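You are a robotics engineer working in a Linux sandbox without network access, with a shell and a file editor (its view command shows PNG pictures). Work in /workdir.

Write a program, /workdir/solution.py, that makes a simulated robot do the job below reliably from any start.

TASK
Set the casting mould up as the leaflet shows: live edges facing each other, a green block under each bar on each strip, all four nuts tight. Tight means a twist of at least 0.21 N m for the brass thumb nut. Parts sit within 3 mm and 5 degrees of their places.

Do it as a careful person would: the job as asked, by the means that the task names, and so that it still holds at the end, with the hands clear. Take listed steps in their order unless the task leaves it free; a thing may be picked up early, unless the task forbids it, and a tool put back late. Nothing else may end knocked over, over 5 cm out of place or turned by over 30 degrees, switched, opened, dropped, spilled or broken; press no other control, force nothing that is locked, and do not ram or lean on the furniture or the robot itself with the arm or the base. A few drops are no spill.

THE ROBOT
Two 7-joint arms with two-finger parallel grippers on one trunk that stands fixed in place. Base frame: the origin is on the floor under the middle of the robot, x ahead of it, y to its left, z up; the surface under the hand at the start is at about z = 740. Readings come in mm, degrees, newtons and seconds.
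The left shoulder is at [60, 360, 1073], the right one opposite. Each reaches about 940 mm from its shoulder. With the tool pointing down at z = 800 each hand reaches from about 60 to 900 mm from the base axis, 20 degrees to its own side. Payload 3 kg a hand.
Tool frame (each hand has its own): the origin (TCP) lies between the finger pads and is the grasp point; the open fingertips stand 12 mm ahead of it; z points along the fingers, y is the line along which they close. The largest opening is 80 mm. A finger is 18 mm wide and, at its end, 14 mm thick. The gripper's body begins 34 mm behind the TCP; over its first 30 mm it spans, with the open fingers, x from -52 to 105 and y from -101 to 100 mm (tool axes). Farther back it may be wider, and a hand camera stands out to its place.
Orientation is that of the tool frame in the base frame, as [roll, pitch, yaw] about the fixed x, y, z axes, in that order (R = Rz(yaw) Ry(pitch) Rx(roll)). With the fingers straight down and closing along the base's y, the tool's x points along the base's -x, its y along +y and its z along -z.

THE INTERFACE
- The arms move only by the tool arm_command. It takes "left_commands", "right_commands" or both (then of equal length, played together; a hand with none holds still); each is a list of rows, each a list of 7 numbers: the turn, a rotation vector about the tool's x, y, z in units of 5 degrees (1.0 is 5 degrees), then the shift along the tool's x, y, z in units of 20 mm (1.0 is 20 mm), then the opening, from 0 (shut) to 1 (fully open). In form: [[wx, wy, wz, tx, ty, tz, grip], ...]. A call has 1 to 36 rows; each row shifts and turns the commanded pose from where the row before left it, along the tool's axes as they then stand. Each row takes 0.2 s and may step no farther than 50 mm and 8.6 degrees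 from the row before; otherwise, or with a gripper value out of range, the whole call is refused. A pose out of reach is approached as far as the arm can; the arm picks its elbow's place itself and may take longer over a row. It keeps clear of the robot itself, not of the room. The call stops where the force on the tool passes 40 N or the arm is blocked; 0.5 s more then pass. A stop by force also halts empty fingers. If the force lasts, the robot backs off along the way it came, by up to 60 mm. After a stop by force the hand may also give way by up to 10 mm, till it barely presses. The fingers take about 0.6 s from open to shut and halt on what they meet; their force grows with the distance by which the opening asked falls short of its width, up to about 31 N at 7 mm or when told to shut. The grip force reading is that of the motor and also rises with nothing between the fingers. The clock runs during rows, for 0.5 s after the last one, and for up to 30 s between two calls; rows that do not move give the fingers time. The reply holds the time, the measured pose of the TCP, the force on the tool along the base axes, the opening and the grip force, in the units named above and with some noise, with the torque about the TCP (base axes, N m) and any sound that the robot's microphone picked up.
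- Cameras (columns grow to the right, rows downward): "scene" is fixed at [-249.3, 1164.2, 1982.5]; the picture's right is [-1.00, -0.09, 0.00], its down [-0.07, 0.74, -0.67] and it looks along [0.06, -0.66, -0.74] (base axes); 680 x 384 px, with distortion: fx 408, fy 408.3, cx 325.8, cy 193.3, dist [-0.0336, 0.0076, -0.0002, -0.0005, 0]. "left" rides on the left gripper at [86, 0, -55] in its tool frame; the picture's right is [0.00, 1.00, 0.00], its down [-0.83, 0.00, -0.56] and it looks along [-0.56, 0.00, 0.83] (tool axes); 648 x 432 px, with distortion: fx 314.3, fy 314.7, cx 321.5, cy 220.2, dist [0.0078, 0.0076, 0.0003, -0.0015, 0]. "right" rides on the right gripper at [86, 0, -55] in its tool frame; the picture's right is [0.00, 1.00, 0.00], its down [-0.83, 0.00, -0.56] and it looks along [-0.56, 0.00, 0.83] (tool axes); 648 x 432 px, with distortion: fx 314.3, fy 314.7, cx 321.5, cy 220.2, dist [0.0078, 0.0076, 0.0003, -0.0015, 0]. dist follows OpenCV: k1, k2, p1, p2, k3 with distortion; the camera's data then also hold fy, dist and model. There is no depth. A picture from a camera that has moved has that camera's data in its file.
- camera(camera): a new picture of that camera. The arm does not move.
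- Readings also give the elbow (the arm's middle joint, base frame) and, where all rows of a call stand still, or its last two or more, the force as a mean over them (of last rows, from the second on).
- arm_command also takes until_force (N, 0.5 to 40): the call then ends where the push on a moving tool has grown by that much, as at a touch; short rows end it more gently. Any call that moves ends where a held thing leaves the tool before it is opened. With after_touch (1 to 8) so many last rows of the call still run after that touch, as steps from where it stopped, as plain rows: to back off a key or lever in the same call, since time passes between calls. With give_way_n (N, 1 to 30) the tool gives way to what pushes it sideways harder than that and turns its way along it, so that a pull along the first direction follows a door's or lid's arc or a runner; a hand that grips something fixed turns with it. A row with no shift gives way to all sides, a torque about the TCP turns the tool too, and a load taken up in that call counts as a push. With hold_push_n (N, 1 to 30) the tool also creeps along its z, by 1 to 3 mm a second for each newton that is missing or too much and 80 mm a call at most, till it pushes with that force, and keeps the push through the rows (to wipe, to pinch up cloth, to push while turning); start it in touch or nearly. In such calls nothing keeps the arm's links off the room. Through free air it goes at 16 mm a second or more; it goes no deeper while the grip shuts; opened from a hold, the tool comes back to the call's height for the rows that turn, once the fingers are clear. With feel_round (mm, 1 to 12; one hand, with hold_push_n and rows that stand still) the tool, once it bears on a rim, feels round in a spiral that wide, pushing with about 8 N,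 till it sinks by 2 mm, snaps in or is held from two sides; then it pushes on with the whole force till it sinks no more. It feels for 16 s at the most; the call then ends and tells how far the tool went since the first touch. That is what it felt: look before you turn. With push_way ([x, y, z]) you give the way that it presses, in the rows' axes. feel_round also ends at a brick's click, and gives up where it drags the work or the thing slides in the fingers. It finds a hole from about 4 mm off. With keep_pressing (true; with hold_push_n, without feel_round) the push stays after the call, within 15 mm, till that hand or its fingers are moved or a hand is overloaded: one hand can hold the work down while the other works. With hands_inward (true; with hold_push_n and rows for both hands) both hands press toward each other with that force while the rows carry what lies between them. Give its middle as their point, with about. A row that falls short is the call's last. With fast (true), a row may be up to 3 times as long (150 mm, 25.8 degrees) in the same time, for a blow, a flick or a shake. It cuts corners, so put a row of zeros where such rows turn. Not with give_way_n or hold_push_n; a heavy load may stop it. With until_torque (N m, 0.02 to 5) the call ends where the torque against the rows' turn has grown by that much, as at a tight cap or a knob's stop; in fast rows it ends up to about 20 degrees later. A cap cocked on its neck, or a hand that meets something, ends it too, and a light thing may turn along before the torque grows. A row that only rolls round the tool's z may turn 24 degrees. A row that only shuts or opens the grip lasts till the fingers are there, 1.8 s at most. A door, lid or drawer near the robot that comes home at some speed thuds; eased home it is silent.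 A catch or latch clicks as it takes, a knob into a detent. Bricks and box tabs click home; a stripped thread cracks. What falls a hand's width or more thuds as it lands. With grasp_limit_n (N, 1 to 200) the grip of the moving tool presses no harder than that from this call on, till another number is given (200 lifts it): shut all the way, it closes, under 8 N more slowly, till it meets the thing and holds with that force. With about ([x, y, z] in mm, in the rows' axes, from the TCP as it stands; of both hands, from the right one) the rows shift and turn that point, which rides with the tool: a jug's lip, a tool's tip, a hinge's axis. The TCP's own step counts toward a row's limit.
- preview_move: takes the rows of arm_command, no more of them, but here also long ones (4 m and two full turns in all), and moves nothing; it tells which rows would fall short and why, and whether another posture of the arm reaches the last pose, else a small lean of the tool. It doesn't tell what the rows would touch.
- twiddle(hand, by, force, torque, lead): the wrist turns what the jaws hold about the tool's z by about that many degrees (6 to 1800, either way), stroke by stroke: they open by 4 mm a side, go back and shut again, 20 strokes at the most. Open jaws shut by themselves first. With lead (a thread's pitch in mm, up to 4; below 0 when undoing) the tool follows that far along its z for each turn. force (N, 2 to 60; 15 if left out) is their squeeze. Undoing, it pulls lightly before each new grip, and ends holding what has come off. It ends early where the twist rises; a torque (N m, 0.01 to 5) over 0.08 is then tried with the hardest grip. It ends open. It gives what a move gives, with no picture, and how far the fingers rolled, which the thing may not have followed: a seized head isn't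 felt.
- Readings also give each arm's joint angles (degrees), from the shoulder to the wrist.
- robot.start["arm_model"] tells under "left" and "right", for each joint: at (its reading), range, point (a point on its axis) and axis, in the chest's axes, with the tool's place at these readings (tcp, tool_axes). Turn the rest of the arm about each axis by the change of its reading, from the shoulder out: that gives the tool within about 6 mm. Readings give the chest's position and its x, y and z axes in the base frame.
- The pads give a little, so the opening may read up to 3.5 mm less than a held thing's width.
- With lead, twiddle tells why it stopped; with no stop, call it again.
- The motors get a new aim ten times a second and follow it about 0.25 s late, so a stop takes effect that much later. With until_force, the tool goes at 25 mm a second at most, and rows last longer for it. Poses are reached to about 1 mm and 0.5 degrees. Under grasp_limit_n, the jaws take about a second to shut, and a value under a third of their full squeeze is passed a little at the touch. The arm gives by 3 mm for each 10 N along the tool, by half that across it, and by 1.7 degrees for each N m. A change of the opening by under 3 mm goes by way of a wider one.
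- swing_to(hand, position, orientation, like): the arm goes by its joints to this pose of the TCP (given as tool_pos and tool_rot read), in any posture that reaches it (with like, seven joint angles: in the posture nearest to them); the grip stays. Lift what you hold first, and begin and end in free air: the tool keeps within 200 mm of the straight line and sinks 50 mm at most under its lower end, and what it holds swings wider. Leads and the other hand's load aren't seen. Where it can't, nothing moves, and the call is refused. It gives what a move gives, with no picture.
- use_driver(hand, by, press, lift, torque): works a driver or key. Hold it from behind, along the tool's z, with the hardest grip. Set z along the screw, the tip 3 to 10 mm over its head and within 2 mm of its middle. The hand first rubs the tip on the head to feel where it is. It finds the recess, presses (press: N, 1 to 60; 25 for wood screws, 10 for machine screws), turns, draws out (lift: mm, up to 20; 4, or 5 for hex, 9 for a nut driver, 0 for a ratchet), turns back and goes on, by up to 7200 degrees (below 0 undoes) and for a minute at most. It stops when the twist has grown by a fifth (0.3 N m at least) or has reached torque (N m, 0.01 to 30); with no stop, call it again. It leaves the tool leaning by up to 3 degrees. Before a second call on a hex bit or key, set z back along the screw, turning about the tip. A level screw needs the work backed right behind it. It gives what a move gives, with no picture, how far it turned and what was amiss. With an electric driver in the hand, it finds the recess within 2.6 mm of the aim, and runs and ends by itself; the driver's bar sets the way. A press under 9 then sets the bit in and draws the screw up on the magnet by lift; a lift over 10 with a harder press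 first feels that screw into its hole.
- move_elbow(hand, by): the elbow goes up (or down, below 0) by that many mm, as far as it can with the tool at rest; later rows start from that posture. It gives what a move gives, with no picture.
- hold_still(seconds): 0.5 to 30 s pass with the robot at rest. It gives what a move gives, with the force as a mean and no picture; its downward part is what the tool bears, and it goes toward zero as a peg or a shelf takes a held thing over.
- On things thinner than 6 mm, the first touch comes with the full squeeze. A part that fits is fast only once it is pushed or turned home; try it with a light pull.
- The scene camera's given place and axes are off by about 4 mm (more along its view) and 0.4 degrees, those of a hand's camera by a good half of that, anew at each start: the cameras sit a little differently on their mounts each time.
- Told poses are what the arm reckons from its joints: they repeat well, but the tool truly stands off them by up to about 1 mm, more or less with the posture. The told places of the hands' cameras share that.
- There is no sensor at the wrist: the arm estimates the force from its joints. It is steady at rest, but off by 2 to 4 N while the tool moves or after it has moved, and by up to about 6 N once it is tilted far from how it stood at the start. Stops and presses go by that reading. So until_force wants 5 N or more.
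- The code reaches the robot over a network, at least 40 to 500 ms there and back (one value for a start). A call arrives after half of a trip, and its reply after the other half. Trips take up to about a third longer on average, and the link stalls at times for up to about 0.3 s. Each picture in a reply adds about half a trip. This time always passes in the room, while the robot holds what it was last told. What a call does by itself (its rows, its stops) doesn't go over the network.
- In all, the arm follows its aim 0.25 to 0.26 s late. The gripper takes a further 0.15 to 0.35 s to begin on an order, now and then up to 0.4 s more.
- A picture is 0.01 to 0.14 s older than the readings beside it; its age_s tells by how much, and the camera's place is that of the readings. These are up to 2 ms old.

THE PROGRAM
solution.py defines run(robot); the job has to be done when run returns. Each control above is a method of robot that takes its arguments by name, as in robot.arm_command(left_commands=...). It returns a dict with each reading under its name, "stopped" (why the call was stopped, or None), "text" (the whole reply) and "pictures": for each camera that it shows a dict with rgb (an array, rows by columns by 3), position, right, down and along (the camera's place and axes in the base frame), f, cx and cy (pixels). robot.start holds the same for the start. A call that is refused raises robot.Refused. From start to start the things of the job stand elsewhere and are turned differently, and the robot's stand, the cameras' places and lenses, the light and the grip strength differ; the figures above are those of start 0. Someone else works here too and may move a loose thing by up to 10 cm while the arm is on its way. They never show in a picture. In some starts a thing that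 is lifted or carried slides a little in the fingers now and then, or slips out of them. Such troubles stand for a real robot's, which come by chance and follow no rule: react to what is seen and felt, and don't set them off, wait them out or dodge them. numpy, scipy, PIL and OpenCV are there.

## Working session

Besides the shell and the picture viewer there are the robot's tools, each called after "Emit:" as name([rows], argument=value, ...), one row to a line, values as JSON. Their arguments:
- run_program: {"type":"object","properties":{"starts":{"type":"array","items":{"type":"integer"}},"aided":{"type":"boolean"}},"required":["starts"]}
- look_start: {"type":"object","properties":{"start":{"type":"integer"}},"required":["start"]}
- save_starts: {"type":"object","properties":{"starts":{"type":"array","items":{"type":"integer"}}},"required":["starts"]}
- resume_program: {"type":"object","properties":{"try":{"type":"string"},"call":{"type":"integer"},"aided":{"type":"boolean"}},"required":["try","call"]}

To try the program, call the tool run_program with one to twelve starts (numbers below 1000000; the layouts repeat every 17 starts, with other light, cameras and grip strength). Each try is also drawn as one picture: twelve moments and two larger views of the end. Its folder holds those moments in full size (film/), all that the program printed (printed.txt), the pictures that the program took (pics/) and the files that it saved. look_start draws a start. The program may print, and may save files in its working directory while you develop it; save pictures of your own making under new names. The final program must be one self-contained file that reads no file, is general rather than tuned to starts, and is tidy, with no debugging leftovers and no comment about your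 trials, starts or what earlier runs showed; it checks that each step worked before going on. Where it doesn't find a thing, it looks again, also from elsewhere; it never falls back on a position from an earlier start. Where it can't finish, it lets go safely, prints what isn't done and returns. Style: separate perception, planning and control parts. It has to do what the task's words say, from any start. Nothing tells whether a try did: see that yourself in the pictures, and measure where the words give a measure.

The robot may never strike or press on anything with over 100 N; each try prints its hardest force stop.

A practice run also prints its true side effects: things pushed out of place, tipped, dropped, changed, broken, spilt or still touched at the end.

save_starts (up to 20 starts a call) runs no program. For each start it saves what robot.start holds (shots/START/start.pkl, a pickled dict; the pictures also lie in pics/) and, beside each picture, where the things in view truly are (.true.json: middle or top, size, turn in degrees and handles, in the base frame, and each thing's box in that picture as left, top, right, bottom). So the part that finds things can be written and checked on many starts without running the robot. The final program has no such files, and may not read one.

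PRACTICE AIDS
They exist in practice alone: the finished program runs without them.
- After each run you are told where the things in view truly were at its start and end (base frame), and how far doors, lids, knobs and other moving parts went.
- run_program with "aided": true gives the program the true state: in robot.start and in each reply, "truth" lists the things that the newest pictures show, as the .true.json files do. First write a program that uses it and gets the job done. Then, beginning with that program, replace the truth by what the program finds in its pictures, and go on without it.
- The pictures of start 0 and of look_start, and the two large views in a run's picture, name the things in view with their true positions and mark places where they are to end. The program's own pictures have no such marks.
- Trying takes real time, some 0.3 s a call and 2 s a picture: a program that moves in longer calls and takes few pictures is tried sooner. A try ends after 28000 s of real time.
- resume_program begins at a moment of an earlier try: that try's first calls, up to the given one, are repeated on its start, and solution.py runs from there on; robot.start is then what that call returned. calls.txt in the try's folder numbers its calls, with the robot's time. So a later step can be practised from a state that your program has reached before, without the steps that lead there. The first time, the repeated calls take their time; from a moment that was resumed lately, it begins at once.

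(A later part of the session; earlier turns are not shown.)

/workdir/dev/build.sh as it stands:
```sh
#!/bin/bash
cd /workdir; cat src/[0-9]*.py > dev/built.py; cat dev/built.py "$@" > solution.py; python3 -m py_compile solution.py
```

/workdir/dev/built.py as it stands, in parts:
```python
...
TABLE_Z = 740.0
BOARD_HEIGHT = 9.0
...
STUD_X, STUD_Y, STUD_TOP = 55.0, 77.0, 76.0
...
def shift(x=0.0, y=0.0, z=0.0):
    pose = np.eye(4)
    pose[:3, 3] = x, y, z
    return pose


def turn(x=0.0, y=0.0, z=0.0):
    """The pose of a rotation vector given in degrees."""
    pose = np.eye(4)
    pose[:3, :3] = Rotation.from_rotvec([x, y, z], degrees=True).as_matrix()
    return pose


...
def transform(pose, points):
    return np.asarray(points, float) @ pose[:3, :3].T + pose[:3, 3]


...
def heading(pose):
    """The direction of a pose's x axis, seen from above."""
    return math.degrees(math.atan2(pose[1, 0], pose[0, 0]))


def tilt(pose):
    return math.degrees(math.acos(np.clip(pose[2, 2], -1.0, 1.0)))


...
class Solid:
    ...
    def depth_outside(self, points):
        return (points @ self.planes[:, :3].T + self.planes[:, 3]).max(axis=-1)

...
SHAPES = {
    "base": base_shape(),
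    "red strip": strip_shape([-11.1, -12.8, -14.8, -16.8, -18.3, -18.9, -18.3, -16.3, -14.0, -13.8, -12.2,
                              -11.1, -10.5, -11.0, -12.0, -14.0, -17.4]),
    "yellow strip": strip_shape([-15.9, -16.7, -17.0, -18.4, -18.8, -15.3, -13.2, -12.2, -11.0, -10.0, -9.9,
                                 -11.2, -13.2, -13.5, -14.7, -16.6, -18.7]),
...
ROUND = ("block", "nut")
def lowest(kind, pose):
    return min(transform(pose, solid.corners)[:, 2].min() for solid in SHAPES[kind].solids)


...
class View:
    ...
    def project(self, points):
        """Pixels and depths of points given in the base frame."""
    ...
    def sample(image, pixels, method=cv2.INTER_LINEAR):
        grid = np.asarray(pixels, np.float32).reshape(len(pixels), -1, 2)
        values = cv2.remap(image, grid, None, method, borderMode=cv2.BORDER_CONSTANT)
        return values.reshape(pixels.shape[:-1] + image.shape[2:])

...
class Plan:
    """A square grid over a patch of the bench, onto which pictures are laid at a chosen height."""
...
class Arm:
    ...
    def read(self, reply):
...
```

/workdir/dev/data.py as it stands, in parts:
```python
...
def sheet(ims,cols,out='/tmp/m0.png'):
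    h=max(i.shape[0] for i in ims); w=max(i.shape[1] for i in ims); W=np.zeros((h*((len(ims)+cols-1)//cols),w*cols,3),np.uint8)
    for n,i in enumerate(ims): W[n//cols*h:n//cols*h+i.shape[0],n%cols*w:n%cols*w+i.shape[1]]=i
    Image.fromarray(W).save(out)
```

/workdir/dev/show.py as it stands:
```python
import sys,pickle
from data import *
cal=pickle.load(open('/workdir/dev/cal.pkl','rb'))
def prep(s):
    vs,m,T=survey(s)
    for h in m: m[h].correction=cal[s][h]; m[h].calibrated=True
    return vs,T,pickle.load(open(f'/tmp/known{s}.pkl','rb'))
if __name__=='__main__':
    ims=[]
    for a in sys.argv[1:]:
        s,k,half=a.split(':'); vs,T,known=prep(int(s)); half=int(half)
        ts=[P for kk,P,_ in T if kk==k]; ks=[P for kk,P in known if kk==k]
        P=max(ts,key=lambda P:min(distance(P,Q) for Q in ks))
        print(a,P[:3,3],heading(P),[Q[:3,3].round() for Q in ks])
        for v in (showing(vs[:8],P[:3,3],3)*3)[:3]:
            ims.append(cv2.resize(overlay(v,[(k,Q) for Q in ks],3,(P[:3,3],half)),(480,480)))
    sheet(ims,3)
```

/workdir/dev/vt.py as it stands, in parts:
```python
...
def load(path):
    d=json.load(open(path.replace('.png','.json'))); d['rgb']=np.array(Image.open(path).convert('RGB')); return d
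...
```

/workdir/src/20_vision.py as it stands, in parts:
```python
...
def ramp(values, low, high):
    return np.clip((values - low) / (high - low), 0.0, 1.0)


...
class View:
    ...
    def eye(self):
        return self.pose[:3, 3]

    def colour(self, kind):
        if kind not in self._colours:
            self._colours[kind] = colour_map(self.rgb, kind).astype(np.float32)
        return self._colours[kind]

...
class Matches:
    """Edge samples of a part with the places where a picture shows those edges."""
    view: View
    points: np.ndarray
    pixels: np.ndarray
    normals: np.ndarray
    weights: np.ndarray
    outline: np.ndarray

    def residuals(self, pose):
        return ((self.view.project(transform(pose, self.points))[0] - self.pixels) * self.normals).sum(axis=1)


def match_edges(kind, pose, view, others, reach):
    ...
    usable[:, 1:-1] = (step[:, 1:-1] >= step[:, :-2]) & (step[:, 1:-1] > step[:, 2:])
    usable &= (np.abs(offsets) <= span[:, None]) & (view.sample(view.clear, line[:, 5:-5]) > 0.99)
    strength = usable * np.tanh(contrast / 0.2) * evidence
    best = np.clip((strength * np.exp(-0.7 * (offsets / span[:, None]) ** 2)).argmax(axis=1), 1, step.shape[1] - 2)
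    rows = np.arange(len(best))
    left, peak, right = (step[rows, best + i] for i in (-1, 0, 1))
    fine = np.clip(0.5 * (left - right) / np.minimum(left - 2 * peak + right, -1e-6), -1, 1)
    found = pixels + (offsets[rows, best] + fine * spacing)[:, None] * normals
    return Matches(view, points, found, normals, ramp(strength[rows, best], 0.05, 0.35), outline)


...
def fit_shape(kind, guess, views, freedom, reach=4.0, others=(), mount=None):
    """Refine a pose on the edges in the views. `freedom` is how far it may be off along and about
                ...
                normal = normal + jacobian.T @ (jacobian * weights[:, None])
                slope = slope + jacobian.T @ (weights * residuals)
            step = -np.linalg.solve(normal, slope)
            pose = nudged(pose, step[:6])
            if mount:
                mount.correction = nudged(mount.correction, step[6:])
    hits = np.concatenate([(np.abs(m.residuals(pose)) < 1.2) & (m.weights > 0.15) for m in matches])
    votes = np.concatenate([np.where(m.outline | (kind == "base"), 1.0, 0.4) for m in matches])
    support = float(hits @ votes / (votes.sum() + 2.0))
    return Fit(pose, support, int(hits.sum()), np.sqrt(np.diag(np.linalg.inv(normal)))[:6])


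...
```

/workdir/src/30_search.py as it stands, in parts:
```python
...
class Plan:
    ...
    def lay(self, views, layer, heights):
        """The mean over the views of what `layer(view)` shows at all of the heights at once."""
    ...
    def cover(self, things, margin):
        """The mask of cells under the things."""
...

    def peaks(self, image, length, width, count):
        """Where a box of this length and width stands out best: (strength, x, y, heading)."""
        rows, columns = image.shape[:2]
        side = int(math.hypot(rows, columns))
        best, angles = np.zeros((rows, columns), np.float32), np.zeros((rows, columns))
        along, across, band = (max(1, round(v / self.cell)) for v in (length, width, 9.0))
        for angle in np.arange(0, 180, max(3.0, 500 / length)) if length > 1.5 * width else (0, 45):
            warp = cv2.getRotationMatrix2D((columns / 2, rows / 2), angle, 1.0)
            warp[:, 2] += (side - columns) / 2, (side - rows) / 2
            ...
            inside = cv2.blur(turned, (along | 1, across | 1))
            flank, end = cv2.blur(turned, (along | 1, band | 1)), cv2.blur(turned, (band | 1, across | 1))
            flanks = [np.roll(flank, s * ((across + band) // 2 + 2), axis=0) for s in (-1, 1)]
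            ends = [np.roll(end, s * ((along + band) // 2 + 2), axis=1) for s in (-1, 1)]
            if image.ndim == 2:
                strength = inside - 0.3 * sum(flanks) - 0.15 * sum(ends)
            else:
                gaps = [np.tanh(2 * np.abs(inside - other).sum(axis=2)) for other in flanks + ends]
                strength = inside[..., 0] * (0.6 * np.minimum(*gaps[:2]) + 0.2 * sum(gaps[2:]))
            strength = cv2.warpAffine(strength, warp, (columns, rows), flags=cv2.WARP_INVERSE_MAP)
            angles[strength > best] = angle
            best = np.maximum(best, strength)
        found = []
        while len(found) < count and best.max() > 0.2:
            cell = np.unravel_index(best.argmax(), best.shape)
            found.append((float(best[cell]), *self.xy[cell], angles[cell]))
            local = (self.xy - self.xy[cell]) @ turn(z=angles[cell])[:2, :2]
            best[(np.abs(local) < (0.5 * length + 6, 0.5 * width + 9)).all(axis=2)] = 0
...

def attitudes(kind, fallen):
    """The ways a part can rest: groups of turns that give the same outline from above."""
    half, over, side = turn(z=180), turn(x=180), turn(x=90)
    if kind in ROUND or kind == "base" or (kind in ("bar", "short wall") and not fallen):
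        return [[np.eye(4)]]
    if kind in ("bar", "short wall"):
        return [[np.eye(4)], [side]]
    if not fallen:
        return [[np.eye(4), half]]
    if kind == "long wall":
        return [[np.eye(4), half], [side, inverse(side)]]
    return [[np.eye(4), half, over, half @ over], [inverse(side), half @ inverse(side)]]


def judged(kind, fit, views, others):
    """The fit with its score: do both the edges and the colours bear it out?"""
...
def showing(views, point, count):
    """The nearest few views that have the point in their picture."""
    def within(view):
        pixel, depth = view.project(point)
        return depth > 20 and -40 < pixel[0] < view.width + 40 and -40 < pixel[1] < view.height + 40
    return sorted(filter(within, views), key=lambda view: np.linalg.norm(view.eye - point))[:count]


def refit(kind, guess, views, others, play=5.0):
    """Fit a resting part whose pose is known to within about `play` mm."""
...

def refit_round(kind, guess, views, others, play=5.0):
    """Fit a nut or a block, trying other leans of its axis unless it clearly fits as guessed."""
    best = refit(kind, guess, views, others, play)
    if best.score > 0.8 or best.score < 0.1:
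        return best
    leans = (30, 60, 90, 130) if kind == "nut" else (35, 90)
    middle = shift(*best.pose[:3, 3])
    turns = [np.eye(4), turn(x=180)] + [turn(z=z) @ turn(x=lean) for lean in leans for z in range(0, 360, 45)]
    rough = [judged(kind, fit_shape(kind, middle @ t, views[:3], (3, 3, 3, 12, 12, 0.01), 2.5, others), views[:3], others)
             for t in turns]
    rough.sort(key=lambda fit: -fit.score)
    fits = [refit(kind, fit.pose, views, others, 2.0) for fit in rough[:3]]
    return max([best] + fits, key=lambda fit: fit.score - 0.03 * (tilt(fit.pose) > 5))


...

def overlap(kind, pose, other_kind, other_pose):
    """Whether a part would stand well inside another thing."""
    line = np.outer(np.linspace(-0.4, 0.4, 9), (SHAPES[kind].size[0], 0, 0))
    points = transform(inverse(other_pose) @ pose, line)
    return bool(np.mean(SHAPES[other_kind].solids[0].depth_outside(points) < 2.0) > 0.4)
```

View /tmp/m0.png

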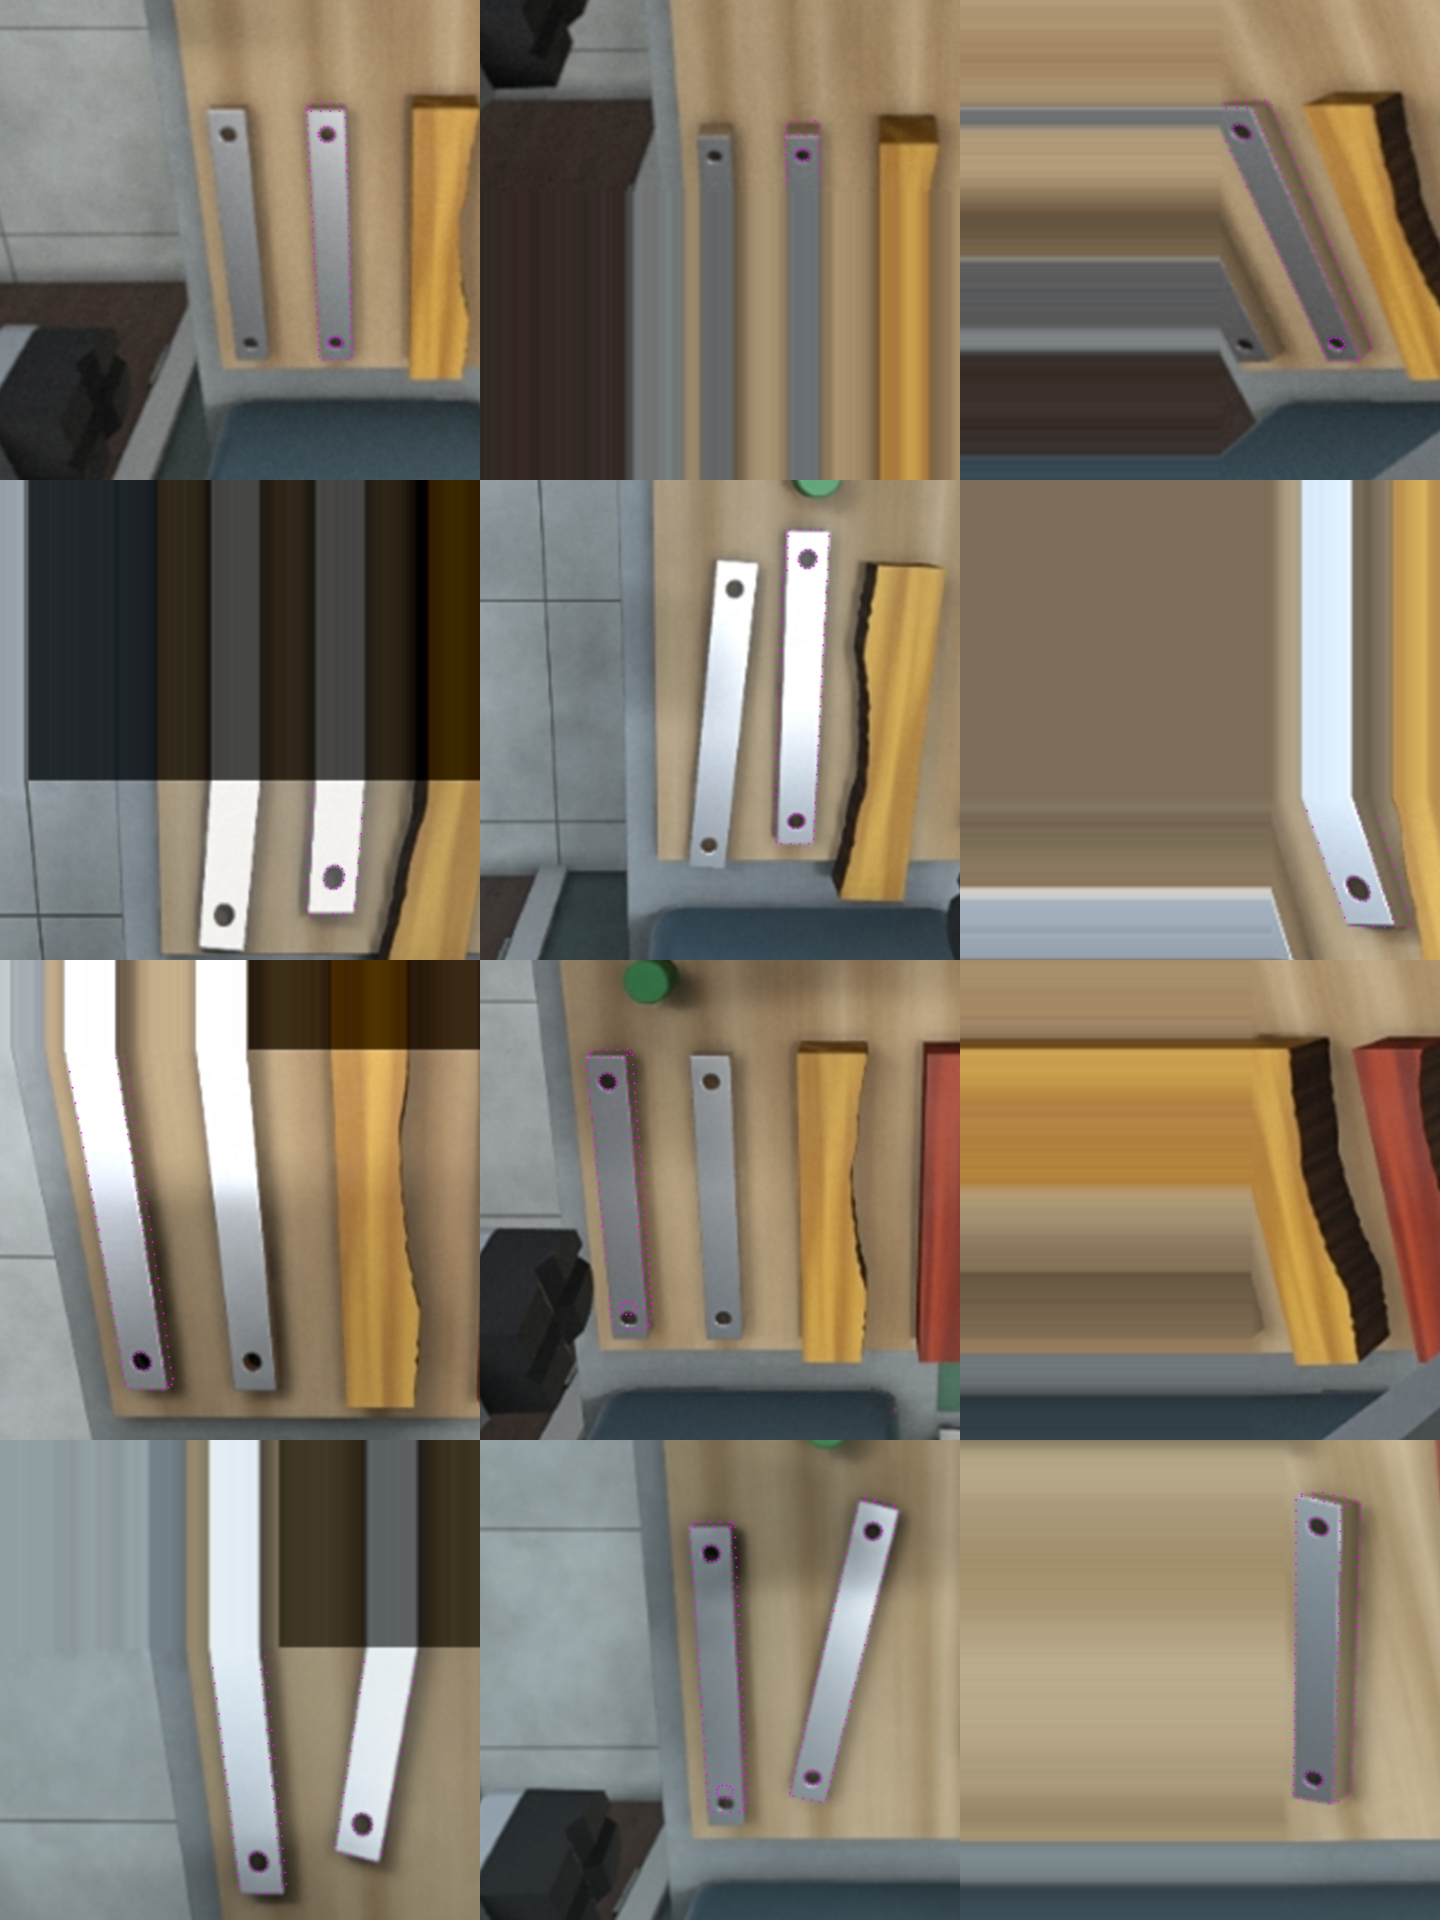

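```bash
cd /workdir; python3 - <<'EOF'
s=open('src/30_search.py').read()
s=s.replace('''                strength = inside[..., 0] * (0.6 * np.minimum(*gaps[:2]) + 0.2 * sum(gaps[2:]))
''','''                strength = inside[..., 0] * (0.6 * np.minimum(*gaps[:2]) + 0.2 * sum(gaps[2:]))
''')
a=s.index('    def peaks('); b=s.index('def attitudes')
s=s[:a]+'''    def peaks(self, image, template, length, width, count):
        """Where a template of this length and width fits best: (strength, x, y, heading)."""
        rows, columns = image.shape[:2]
        side = int(math.hypot(rows, columns))
        best, angles = np.zeros((rows, columns), np.float32), np.zeros((rows, columns))
        for angle in np.arange(0, 180, max(3.0, 500 / length)) if length > 1.5 * width else (0, 45):
            warp = cv2.getRotationMatrix2D((columns / 2, rows / 2), angle, 1.0)
            warp[:, 2] += (side - columns) / 2, (side - rows) / 2
            turned = cv2.warpAffine(image, warp, (side, side))

            def means(along, across, *offsets):
                blurred = cv2.blur(turned, (round(along / self.cell) | 1, round(across / self.cell) | 1))
                return [np.roll(blurred, (-round(y / self.cell), -round(x / self.cell)), (0, 1)) for x, y in offsets]

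            strength = cv2.warpAffine(template(means, length, width), warp, (columns, rows), flags=cv2.WARP_INVERSE_MAP)
            angles[strength > best] = angle
            best = np.maximum(best, strength)
        found = []
        while len(found) < count and best.max() > 0.15:
            cell = np.unravel_index(best.argmax(), best.shape)
            found.append((float(best[cell]), *self.xy[cell], angles[cell]))
            local = (self.xy - self.xy[cell]) @ turn(z=angles[cell])[:2, :2]
            best[(np.abs(local) < (0.5 * length + 6, 0.5 * width + 9)).all(axis=2)] = 0
        return found


def patch_template(means, length, width):
    """A patch of a colour with none of that colour around it."""
    flanks = means(length, 9, (0, width / 2 + 10), (0, -width / 2 - 10))
    ends = means(9, width, (length / 2 + 10, 0), (-length / 2 - 10, 0))
    return means(length, width, (0, 0))[0] - 0.3 * sum(flanks) - 0.15 * sum(ends)


def bar_template(means, length, width):
    """A grey band that differs from what lies on either side, with a spot near each end."""
    def unlike(a, b):
        return np.tanh(2.5 * (np.abs(a[..., 0] - b[..., 0]) + np.abs(a[..., 1] - b[..., 1])))

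    band, left, right = means(length - 50, 9, (0, 0), (0, width / 2 + 12), (0, -width / 2 - 12))
    spots = means(6, 6, (STUD_Y, 0), (STUD_Y - 15, 0), (-STUD_Y, 0), (15 - STUD_Y, 0))
    holes = np.minimum(unlike(*spots[:2]), unlike(*spots[2:]))
    return band[..., 0] * np.sqrt(np.minimum(unlike(band, left), unlike(band, right)) * (0.1 + holes))


def bar_layer(view):
    return np.dstack([view.colour("bar"), np.log(view.rgb[..., 1] + 20.0)])


'''+s[b:]
a=s.index('def refit_round'); b=s.index('def overlap')
s=s[:a]+'''def best_lean(kind, fit, views, others):
    """Try other leans of a nut's or block's axis, unless it clearly fits as it is."""
    if fit.score > 0.85 or fit.score < 0.1:
        return fit
    leans = (30, 60, 90, 130) if kind == "nut" else (35, 90)
    middle, few = shift(*fit.pose[:3, 3]), views[:3]
    turns = [np.eye(4), turn(x=180)] + [turn(z=z) @ turn(x=lean) for lean in leans for z in range(0, 360, 45)]
    rough = [judged(kind, fit_shape(kind, middle @ t, few, (3, 3, 3, 12, 12, 0.01), 2.5, others), few, others)
             for t in turns]
    fits = [refit(kind, f.pose, views, others, 2.0) for f in sorted(rough, key=lambda f: -f.score)[:3]]
    return max([fit] + fits, key=lambda f: f.score - 0.03 * (tilt(f.pose) > 5))


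def search(kind, views, plan, known, count, levels=(TABLE_Z, TABLE_Z + BOARD_HEIGHT), fallen=False):
    """Up to `count` parts of a kind that the views show on the plan, apart from the known things."""
    free = ~plan.cover([thing for thing in known if thing[0].endswith("wall") and kind.endswith("wall")], 3)
    guesses = []
    for turns, level in itertools.product(attitudes(kind, fallen), levels):
        length, width, height = np.abs(turns[0][:3, :3]) @ SHAPES[kind].size
        top = level + height
        if kind == "bar":
            image, template = plan.lay(views, bar_layer, [top]), bar_template
        else:
            heights = [top] if kind == "base" or kind.endswith("strip") else [level + 0.3 * height, top - 1]
            image, template = plan.lay(views, lambda view: view.colour(kind), heights) * free, patch_template
        if kind in ROUND:
            length, width = 0.85 * length, 0.85 * width
        for strength, x, y, angle in plan.peaks(image, template, length, width, count + 3):
            middle = shift(x, y, top if kind == "base" else level + height / 2) @ turn(z=angle)
            guesses += [(strength, middle @ t) for t in turns]
    strengths = sorted((strength for strength, _ in guesses), reverse=True)
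    fits = [refit(kind, pose, showing(views, pose[:3, 3], 5), known, 5.0 if kind in ROUND else 8.0)
            for strength, pose in guesses if strength > 0.35 * strengths[0]]
    found = []
    for fit in sorted(fits, key=lambda fit: -fit.score):
        taken = [thing for thing in known if thing[0] != "base"] + [(kind, f.pose) for f in found]
        if fit.score > 0.1 and not any(overlap(kind, fit.pose, *thing) for thing in taken):
            near = showing(views, fit.pose[:3, 3], 5)
            found.append(best_lean(kind, fit, near, known) if kind in ROUND else refit(kind, fit.pose, near, known, 3.0))
    found = [f for f in found if f.score > 0.3 and TABLE_Z - 6 < lowest(kind, f.pose) < max(levels) + 12]
    return sorted(found, key=lambda fit: -fit.score)[:count]


'''+s[b:]
s=s.replace("depth_outside(points) < 2.0) > 0.4)","depth_outside(points) < 5.0) > 0.4)")
open('src/30_search.py','w').write(s)
s=open('src/20_vision.py').read()
s=s.replace('''    outline: np.ndarray

    def residuals''','''    outline: np.ndarray
    lengthwise: np.ndarray

    def residuals''')
s=s.replace("ramp(strength[rows, best], 0.05, 0.35), outline)","ramp(strength[rows, best], 0.05, 0.35), outline,\n                   np.abs(tangents[:, 0]) > 0.8)")
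s=s.replace('''    support = float(hits @ votes / (votes.sum() + 2.0))
''','''    lengthwise = np.concatenate([m.lengthwise for m in matches])
    support = float(hits @ votes / (votes.sum() + 2.0))
    if kind not in ROUND and (~lengthwise).sum() > 10:
        support = math.sqrt(support * (hits @ (votes * ~lengthwise) + 1) / (votes @ ~lengthwise + 2))
''')
open('src/20_vision.py','w').write(s)
EOF
dev/build.sh; cd dev; time python3 tdet.py > /tmp/det.txt; grep -E "==|bar" /tmp/det.txt; grep -v -E "==|bar" /tmp/det.txt | grep -E "MISS|\|\||d[4-9]\.|d[0-9][0-9]|a-?[2-9]|a-?[0-9][0-9]|0\.[2-4][0-9] "
```

```text
== 1 base 3.8/0.83 t=0.6
  bar          t=2.7 | 0.97 d0.5 a-1 | 0.62 @[934. 818. 746.] || 0.42 @[717. 804. 748.] 
== 2 base 2.4/0.75 566.4/0.32 t=0.6
  bar          t=2.4 | 0.96 d0.6 a0 | 0.81 d0.7 a0 || 0.64 @[ 945. -502.  753.] 
== 3 base 1.7/0.78 603.5/0.49 t=0.5
  bar          t=2.8 | 0.98 d1.2 a0 | 0.97 d1.3 a0 || 0.66 @[911. 852. 747.] 
== 4 base 2.9/0.65 826.4/0.55 t=0.6
  bar          t=2.7 | 0.49 @[955. 853. 747.] | 0.44 @[ 977. -462.  753.] || 0.44 @[992.  -7. 756.] 
== 5 base 4.6/0.66 554.3/0.44 t=0.5
  bar          t=2.5 | 0.92 d0.9 a-0 | 0.87 d1.1 a-0 || 0.72 @[877. 852. 754.] 
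== 6 base 0.5/0.88 t=0.5
  bar          t=2.1 | 0.96 d0.6 a0 | 0.85 d0.6 a-0 || 0.46 @[898. 847. 755.] 
== 7 base 3.6/0.85 682.8/0.43 t=0.6
  bar          t=2.6 | 0.98 d2.5 a-0 | 0.92 d2.3 a-0 || 0.61 @[870. 830. 747.] 
== 8 base 1.0/0.70 726.3/0.33 t=0.5
  bar          t=2.5 | 0.97 d1.0 a0 | 0.96 d1.1 a0 || 0.64 @[886. 827. 746.] 
== 9 base 2.9/0.51 749.7/0.37 t=0.5
  bar          t=2.4 | 0.85 d1.7 a0 | 0.83 d1.6 a0 
== 10 base 2.0/0.93 726.7/0.34 t=0.5
  bar          t=2.1 | 0.92 d1.6 a-0 | 0.86 d0.8 a-0 || 0.44 @[257.  33. 750.] 
== 11 base 1.1/0.98 t=0.4
  bar          t=2.5 | 0.96 d1.4 a-0 | 0.87 d1.3 a-0 || 0.53 @[898. 847. 754.] 
== 12 base 4.3/0.56 608.4/0.32 t=0.4
  bar          t=2.2 | 0.49 @[238.  81. 746.] | 0.48 @[921. 852. 746.] || 0.37 @[878. 834. 746.] 
== 13 base 6.0/0.76 t=0.5
  bar          t=2.6 | 0.90 d2.1 a-0 | 0.88 d1.5 a-0 || 0.55 @[905. 838. 755.] 
== 14 base 3.6/0.76 744.3/0.36 t=0.5
  bar          t=3.0 | 0.96 d1.5 a-0 | 0.89 d1.1 a-1 || 0.62 @[879. 820. 755.] 
== 15 base 4.0/0.87 839.2/0.45 t=0.6
  bar          t=2.7 | 0.88 d0.7 a-0 | 0.66 @[287. 802. 754.] || 0.57 @[869. 825. 756.] 
== 16 base 7.1/0.79 t=0.6
  bar          t=3.2 | 0.87 d1.8 a0 | 0.44 @[685. 791. 747.] || 0.41 @[968. 273. 745.] 
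  short wall   t=1.2 | 0.84 d4.8 a-0 | 0.78 d3.7 a-0 
  nut          t=1.3 | 0.92 @[502. 493. 746.] | 0.92 d2.5 t56/54 | 0.92 d2.2  MISSING
  long wall    t=2.1 | 0.68 d0.7 a0 | 0.55 d0.6 a-0 || 0.32 @[680. 645. 764.] 
  long wall    t=2.0 | 0.55 d0.4 a-0 | 0.55 d1.4 a0 || 0.31 @[294. 643. 760.] 
  yellow strip t=1.2 | 0.58 d3.7 a2 
  nut          t=0.7 | 0.93 d1.1 | 0.89 d1.4 | 0.89 d2.7  MISSING
  nut          t=0.8 | 0.95 @[728. 538. 748.] t4/0 | 0.93 d7.7 | 0.88 d1.6 | 0.88 d1.7 t13/14 
  long wall    t=1.9 | 0.80 d1.9 a0 | 0.68 d1.4 a-0 || 0.38 @[536. 630. 770.] 
  nut          t=0.8 | 0.95 d1.6 | 0.93 d6.9 t5/0 | 0.93 d1.2 | 0.91 d3.5 || 0.87 d2.2 t5/0 
  nut          t=0.7 | 0.96 d0.6 | 0.93 d0.5 | 0.92 @[458. 303. 757.]  MISSING
  long wall    t=1.9 | 0.69 d0.7 a0  MISSING
  short wall   t=1.1 | 0.83 d1.3 a-0 t6/6 | 0.75 d2.1 a-0 || 0.69 @[436. 342. 769.] t9/0 
  block        t=1.3 | 0.93 d0.5 | 0.87 d7.7 | 0.85 d1.0 | 0.84 d0.7 
  long wall    t=1.9 | 0.78 d1.8 a-1 | 0.72 d1.4 a0 || 0.40 @[818. 484. 762.] 
  block        t=1.2 | 0.94 d5.0 t87/90 | 0.94 d0.5 | 0.93 d1.0 | 0.85 d0.8 || 0.67 @[962. -54. 751.] t42/0 
  nut          t=2.6 | 0.92 d1.7 | 0.91 d1.3 | 0.87 d1.1 t17/15 | 0.45 d1.6 t5/0 
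  block        t=0.6 | 0.96 d0.9 | 0.93 d0.5 | 0.93 d6.5 | 0.93 d1.9 
  nut          t=1.8 | 0.95 d1.5 t8/6 | 0.94 @[382. 251. 748.] | 0.93 d1.2 t38/39  MISSING
  short wall   t=1.1 | 0.62 d0.7 a-0 | 0.49 d0.4 a-0 
real	1m35.449s
user	2m49.471s
sys	0m10.278s
```

```bash
cd /workdir/dev; cat > dbg.py <<'EOF'
from show import *
ims=[]
for s in (4,12):
    vs,T,known=prep(s); sv=vs[:8]
    plan=Plan((180,-660),(1020,860),3.0)
    im=plan.lay(sv,bar_layer,[761])
    rgb=plan.lay(sv,lambda v:v.rgb,[761])
    ims+=[cv2.resize(x.astype(np.uint8),None,fx=1.7,fy=1.7) for x in (rgb,np.dstack([im[...,0]*255]*3))]
    print([ (P[:3,3],heading(P)) for k,P,_ in T if k=='bar'])
    for p in plan.peaks(im,bar_template,184,22,10): print(np.round(p,2))
sheet(ims,4)
EOF
python3 dbg.py
```

```text
[(array([ 840., -366.,  755.]), -180.0), (array([ 840., -424.,  755.]), -180.0)]
[  1.04 915.   843.   168.  ]
[  1.03 882.   828.   156.  ]
[   1.02  960.   -483.    147.  ]
[  1. 993.  -9.  72.]
[  0.99 993.    81.   108.  ]
[   0.99  975.   -462.    120.  ]
[   0.98  990.   -111.     75.  ]
[   0.96  957.   -387.     96.  ]
[  0.95 993.   147.    72.  ]
[  0.94 303.   834.    21.  ]
[(array([ 490., -317.,  755.]), -180.0), (array([ 490., -375.,  755.]), -180.0)]
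[  1.04 918.   846.   177.  ]
[  1.01 273.   279.    66.  ]
[  1. 870. 825. 156.]
[  0.99 255.    81.    81.  ]
[   0.99  276.   -186.    114.  ]
[   0.98  276.   -255.     66.  ]
[  0.97 633.   828.    24.  ]
[   0.97  489.   -318.      0.  ]
[  0.96 522.   825.   156.  ]
[   0.96  270.   -321.    117.  ]
```

View /tmp/m0.png

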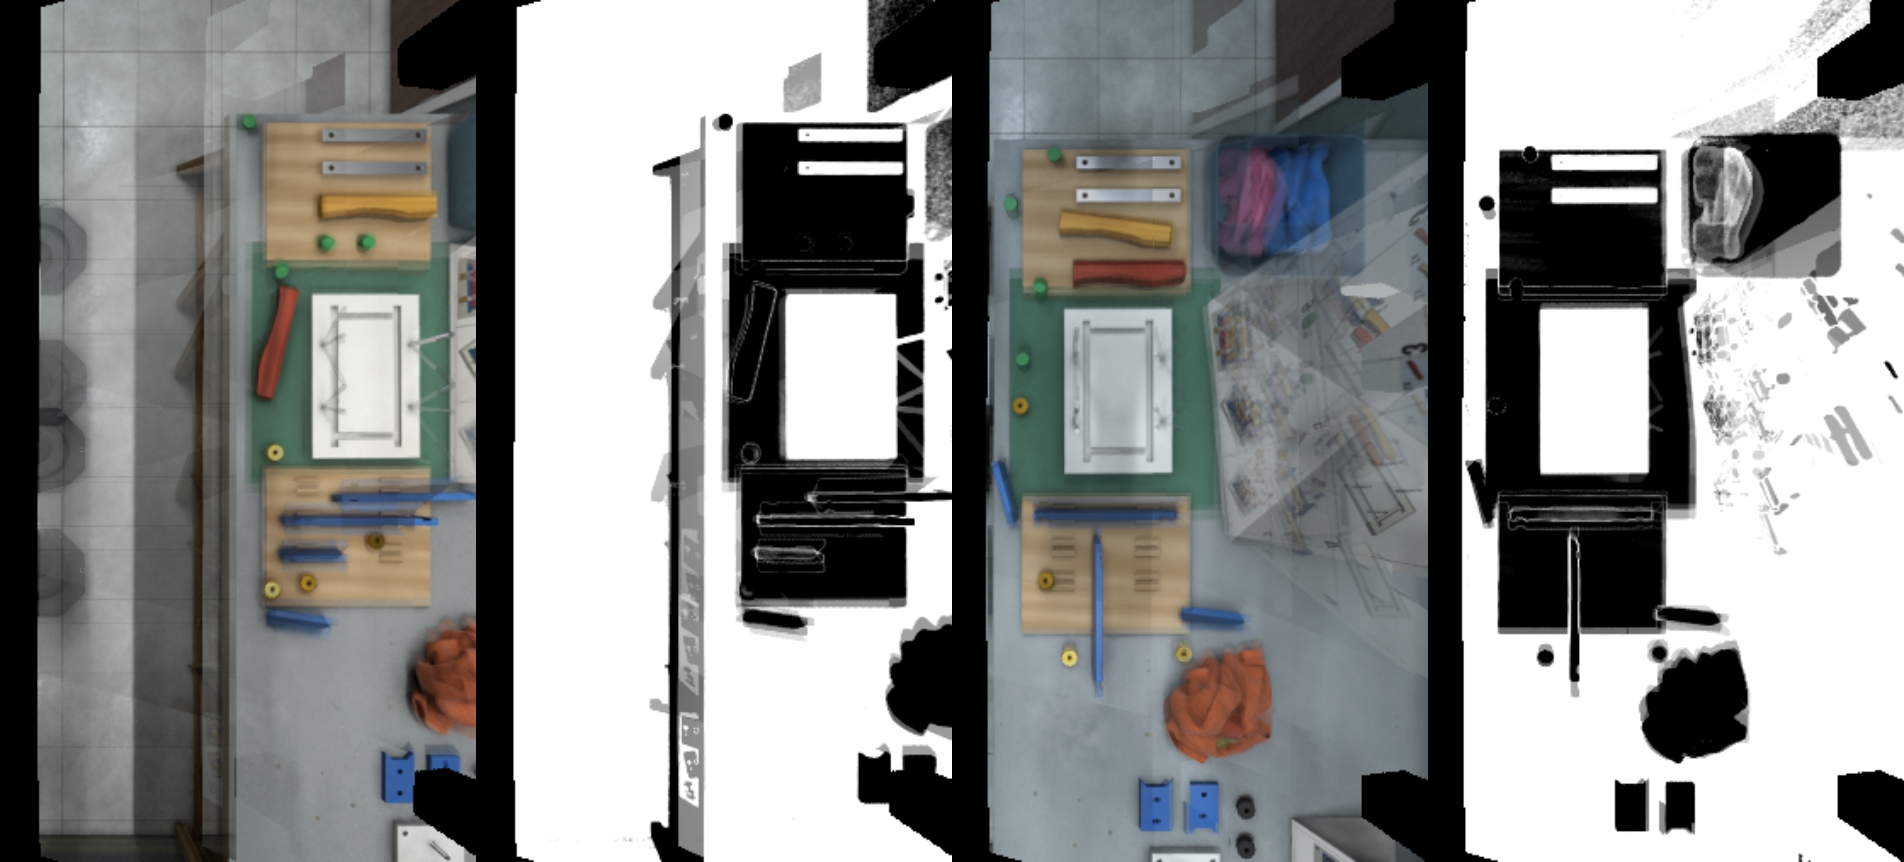

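```bash
cd /workdir; python3 - <<'EOF'
s=open('src/30_search.py').read()
a=s.index('def bar_template'); b=s.index('def attitudes')
s=s[:a]+'''def bar_template(means, length, width):
    """A grey band, greyer, lighter or darker than both sides, with a dark spot near each end."""
    band, left, right = means(length - 50, 9, (0, 0), (0, width / 2 + 9), (0, -width / 2 - 9))
    steps = np.stack([band - left, band - right])
    ridge = np.maximum(steps[..., 1].min(axis=0), -steps[..., 1].max(axis=0))
    sides = np.maximum(steps[..., 0].min(axis=0), 0.6 * np.tanh(4 * ridge))
    spots = means(6, 6, (STUD_Y, 0), (STUD_Y - 15, 0), (-STUD_Y, 0), (15 - STUD_Y, 0))
    holes = np.minimum(*((spots[i + 1] - spots[i]) @ (0.3, 1.0) for i in (0, 2)))
    return (band[..., 0] * sides * (0.3 + 0.7 * np.tanh(5 * np.maximum(holes, 0)))).astype(np.float32)


def bar_layer(view):
    return np.dstack([view.colour("bar"), np.log((view.rgb[..., 1] + 20.0) / 140)])


'''+s[b:]
s=s.replace("for strength, pose in guesses if strength > 0.35 * strengths[0]]","for strength, pose in guesses if strength > 0.25 * strengths[0]]").replace("best.max() > 0.15","best.max() > 0.1")
open('src/30_search.py','w').write(s)
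EOF
dev/build.sh; cd dev; cat > dbg.py <<'EOF'
from show import *
from scipy.optimize import minimize
ims=[]
def plane(x,y,a,u,w,lean=60):
    P=shift(x,y,740)@turn(z=a)@turn(y=-lean)
    return transform(P,np.dstack([*np.meshgrid(w,u,indexing='ij'),np.zeros((len(w),len(u)))]))
for s in (1,6,12,7,2,9):
    vs,T,known=prep(s); B=known[0][1]
    u=np.arange(-280,281,1.5); w=np.arange(-20,340,1.5)
    def rect(p,u,w):
        X=plane(p[0],B[1,3],p[1],u,w,p[2]); o=[]
        for v in vs:
            px=v.project(X)[0]; o.append((v.sample(v.rgb,px),v.sample(v.clear,px)>0.99))
        return o
    def cost(p):
        o=rect(p,np.arange(-170,171,3.),np.arange(10,200,3.)); S=0;W=0
        for im,m in o:
            g=np.log(im[...,1]+20); m=m.astype(np.float32); hp=(g-cv2.GaussianBlur(g*m,(0,0),4)/(cv2.GaussianBlur(m,(0,0),4)+1e-6))*m
            S=S+hp; W=W+hp**2
        return -((S**2-W).sum()/W.sum())
    c=min(((cost((x,a,60)),x,a) for x in B[0,3]+np.arange(100,260,4) for a in range(-14,15,2)))
    r=minimize(cost,(c[1],c[2],60),method='Nelder-Mead',options=dict(xatol=.1,fatol=1e-3,initial_simplex=np.array([c[1],c[2],60])+np.vstack([np.zeros(3),np.eye(3)*2]))); print(s,B[:3,3],r.x,r.fun)
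    o=rect(r.x,u,w); ims.append((sum(im*m[...,None] for im,m in o)/(sum(m for im,m in o)[...,None]+1e-6))[::-1,::-1].astype(np.uint8))
sheet([cv2.resize(i,None,fx=1.5,fy=1.5) for i in ims],3)
EOF
python3 dbg.py
```

```text
1 [535.04 -28.3  759.83] [689.16   3.22  59.97] -5.63324499130249
6 [435.53  72.78 758.  ] [652.25   1.16  59.4 ] -4.608415603637695
12 [474.84  31.05 758.98] [644.38  -5.85  60.15] -5.552049160003662
7 [529.66  82.09 760.87] [738.27  -9.33  59.75] -4.129085540771484
2 [635.77  -5.79 760.28] [814.21  -1.4   59.64] -4.614729881286621
9 [552.89 177.81 758.64] [756.46  -6.07  54.84] -4.255054473876953
```

View /tmp/m0.png

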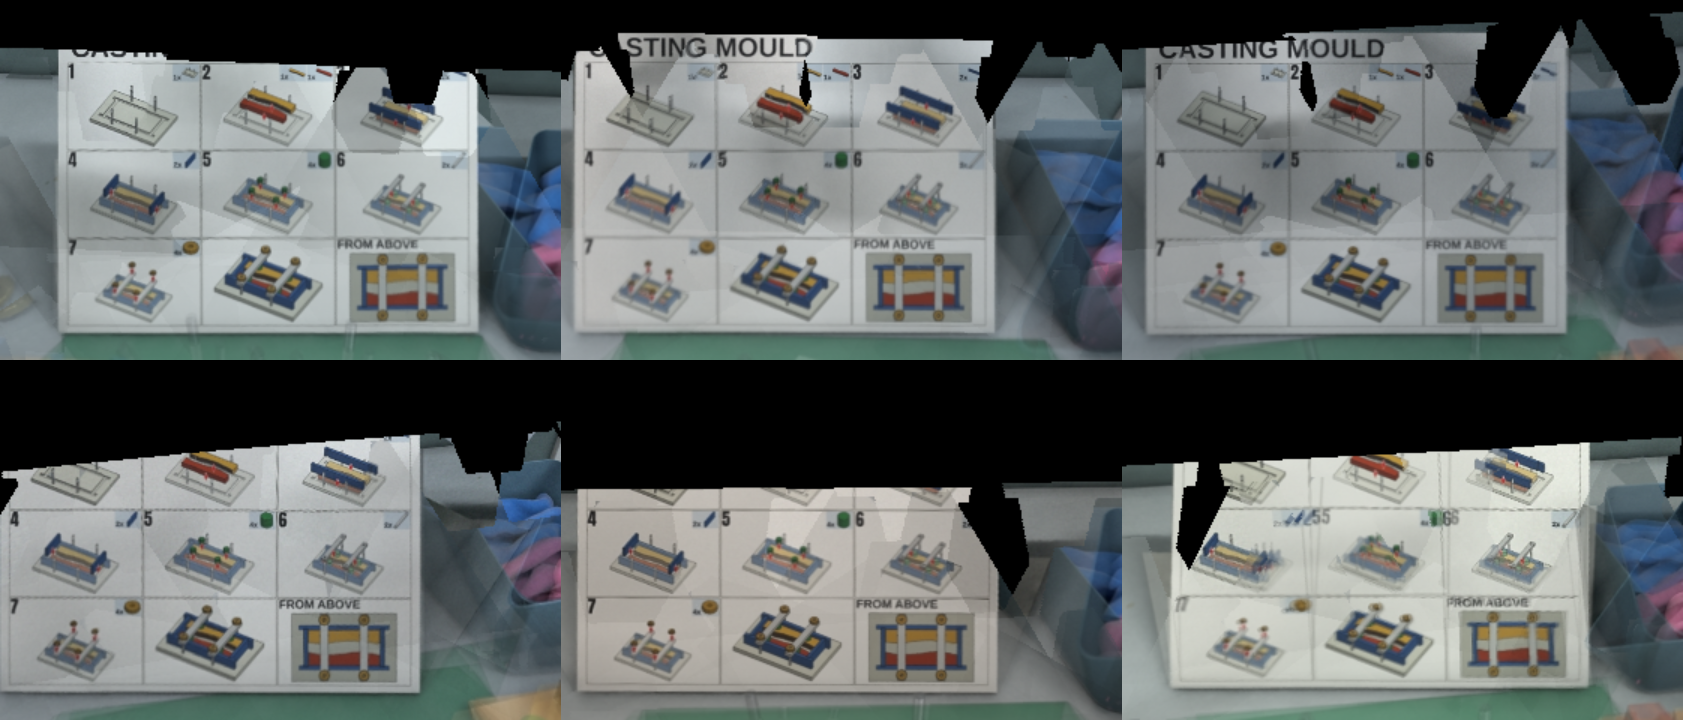

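```bash
cd /workdir/dev; time python3 tdet.py > /tmp/det.txt; grep -E "bar" /tmp/det.txt; grep -E -B7 "nut.*MISS" /tmp/det.txt | grep -E "==|nut"; python3 - <<'EOF'
import pickle
s=pickle.load(open('/workdir/shots/0/start.pkl','rb'))
for h in ('left','right'):
    m=s['arm_model'][h]
    print(h,type(m)); print(m)
print([k for k in s])
EOF
```

```text
  bar          t=3.0 | 0.97 d0.5 a-1 | 0.89 d1.3 a-0 || 0.56 @[634. 706. 752.] 
  bar          t=3.0 | 0.96 d0.7 a0 | 0.81 d0.7 a0 || 0.56 @[731. 703. 756.] 
  bar          t=3.1 | 0.98 d1.2 a0 | 0.97 d1.3 a0 || 0.71 @[ 838. -473.  758.] 
  bar          t=3.3 | 0.98 d2.5 a-0 | 0.83 d2.8 a0 || 0.61 @[996.  22. 757.] 
  bar          t=4.0 | 0.92 d0.9 a-0 | 0.87 d1.1 a-0 || 0.67 @[ 862. -424.  755.] 
  bar          t=3.5 | 0.96 d0.6 a0 | 0.85 d0.6 a-0 || 0.51 @[694. 787. 758.] 
  bar          t=3.3 | 0.98 d2.5 a-0 | 0.92 d2.3 a-0 || 0.65 @[680. 788. 756.] 
  bar          t=3.5 | 0.97 d1.0 a0 | 0.96 d1.1 a0 || 0.55 @[727. 858. 751.] 
  bar          t=3.2 | 0.86 d1.7 a0 | 0.82 d1.6 a0 || 0.59 @[334. 252. 751.] 
  bar          t=2.8 | 0.92 d1.6 a-0 | 0.86 d0.8 a-0 || 0.59 @[ 869. -423.  754.] 
  bar          t=3.2 | 0.96 d1.3 a-0 | 0.87 d1.3 a-0 || 0.44 @[581. 794. 748.] 
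  bar          t=3.1 | 0.97 d2.1 a-0 | 0.93 d3.3 a-0 || 0.49 @[623. 854. 756.] 
  bar          t=2.9 | 0.90 d2.1 a-0 | 0.88 d1.5 a-0 || 0.63 @[658. 849. 758.] 
  bar          t=3.1 | 0.96 d1.5 a-0 | 0.89 d1.1 a-1 || 0.62 @[ 867. -477.  745.] 
  bar          t=3.0 | 0.91 d1.1 a-0 | 0.88 d0.7 a-0 || 0.55 @[245. 111. 749.] 
  bar          t=2.7 | 0.93 d2.0 a0 | 0.87 d1.8 a0 || 0.57 @[679. 792. 755.] 
== 3 base 1.7/0.78 603.5/0.49 t=0.5
  nut          t=1.3 | 0.92 @[502. 493. 746.] | 0.92 d2.5 t56/54 | 0.92 d2.2  MISSING
== 7 base 3.6/0.85 682.8/0.43 t=0.6
  nut          t=0.7 | 0.93 d1.1 | 0.89 d1.4 | 0.89 d2.7  MISSING
== 11 base 1.1/0.98 t=0.4
  nut          t=0.7 | 0.96 d0.6 | 0.93 d0.5 | 0.92 @[458. 303. 757.]  MISSING
== 15 base 4.0/0.87 839.2/0.45 t=0.5
  nut          t=1.4 | 0.95 d1.5 t8/6 | 0.94 @[382. 251. 748.] | 0.93 d1.2 t38/39  MISSING
left <class 'dict'>
{'at': [5.15, -1.87, 0.16, 115.74, -0.01, 66.15, 5.29], 'range': [[-164.0, 164.0], [-99.0, 99.0], [-164.0, 164.0], [6.0, 174.0], [-164.0, 164.0], [-33.0, 179.0], [-209.0, 119.0]], 'point': [[60.0, 360.0, 0.0], [60.0, 360.0, 0.0], [49.8, 360.9, 315.8], [131.9, 353.3, 318.5], [514.7, 317.7, 238.5], [514.7, 317.7, 238.5], [602.3, 309.6, 131.5]], 'axis': [[0.0, 0.0, -1.0], [0.0897, 0.996, 0.0], [0.0324, -0.0029, -0.9995], [0.0926, 0.9957, 0.0001], [-0.9105, 0.0846, 0.4047], [0.0926, 0.9957, 0.0003], [0.0003, -0.0003, 1.0]], 'slides': [False, False, False, False, False, False, False], 'tcp': [602.3, 309.6, 31.5], 'tool_axes': [[-1.0, 0.0004, 0.0003], [0.0004, 1.0, 0.0003], [-0.0003, 0.0003, -1.0]]}
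right <class 'dict'>
{'at': [13.68, 6.52, 5.6, 119.55, -0.78, 53.97, 19.7], 'range': [[-164.0, 164.0], [-99.0, 99.0], [-164.0, 164.0], [6.0, 174.0], [-164.0, 164.0], [-33.0, 179.0], [-209.0, 119.0]], 'point': [[60.0, -360.0, 0.0], [60.0, -360.0, 0.0], [94.9, -351.5, 314.0], [172.2, -324.4, 304.6], [510.6, -204.4, 145.4], [510.6, -204.4, 145.4], [593.4, -174.8, 38.4]], 'axis': [[0.0, 0.0, 1.0], [-0.2365, 0.9716, 0.0], [0.1103, 0.0268, 0.9935], [-0.3295, 0.9441, 0.0111], [0.7613, 0.2726, -0.5883], [-0.3371, 0.9415, 0.0], [-0.0002, 0.0, -1.0]], 'slides': [False, False, False, False, False, False, False], 'tcp': [593.4, -174.8, -61.6], 'tool_axes': [[-1.0, 0.0, 0.0002], [0.0, 1.0, 0.0], [-0.0002, 0.0, -1.0]]}
['stopped', 'text', 't', 'left_tool_pos', 'left_tool_rot', 'left_force', 'left_torque', 'left_width', 'left_grasp_force', 'left_joint angles', 'left_elbow', 'right_tool_pos', 'right_tool_rot', 'right_force', 'right_torque', 'right_width', 'right_grasp_force', 'right_joint angles', 'right_elbow', 'chest position', 'chest axes', 'pictures', 'arm_model']
real	1m42.164s
user	3m1.930s
sys	0m16.347s
```

```bash
cd /workdir/dev; python3 show.py 3:nut:40 7:nut:40 11:nut:40 15:nut:40 12:block:40; python3 -c "
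from PIL import Image
i=Image.open('/tmp/m0.png'); i.resize((i.width*2//3,i.height*2//3)).save('/tmp/m0.png')"
```

```text
3:nut:40 [587. 411. 756.] -143.0 [array([502., 493., 746.]), array([382., 465., 751.]), array([711., 435., 746.])]
7:nut:40 [428. 591. 747.] -78.0 [array([619., 237., 748.]), array([588., 529., 746.]), array([468., 503., 753.])]
11:nut:40 [407. 528. 747.] -22.0 [array([483., 439., 756.]), array([462., 352., 756.]), array([458., 303., 757.])]
15:nut:40 [692. 101. 753.] -7.0 [array([508., 135., 758.]), array([382., 251., 748.]), array([407., 173., 760.])]
12:block:40 [ 359. -388.  760.] -175.0 [array([303., -28., 751.]), array([ 359., -389.,  752.]), array([ 334., -155.,  759.]), array([ 281., -302.,  750.])]
```

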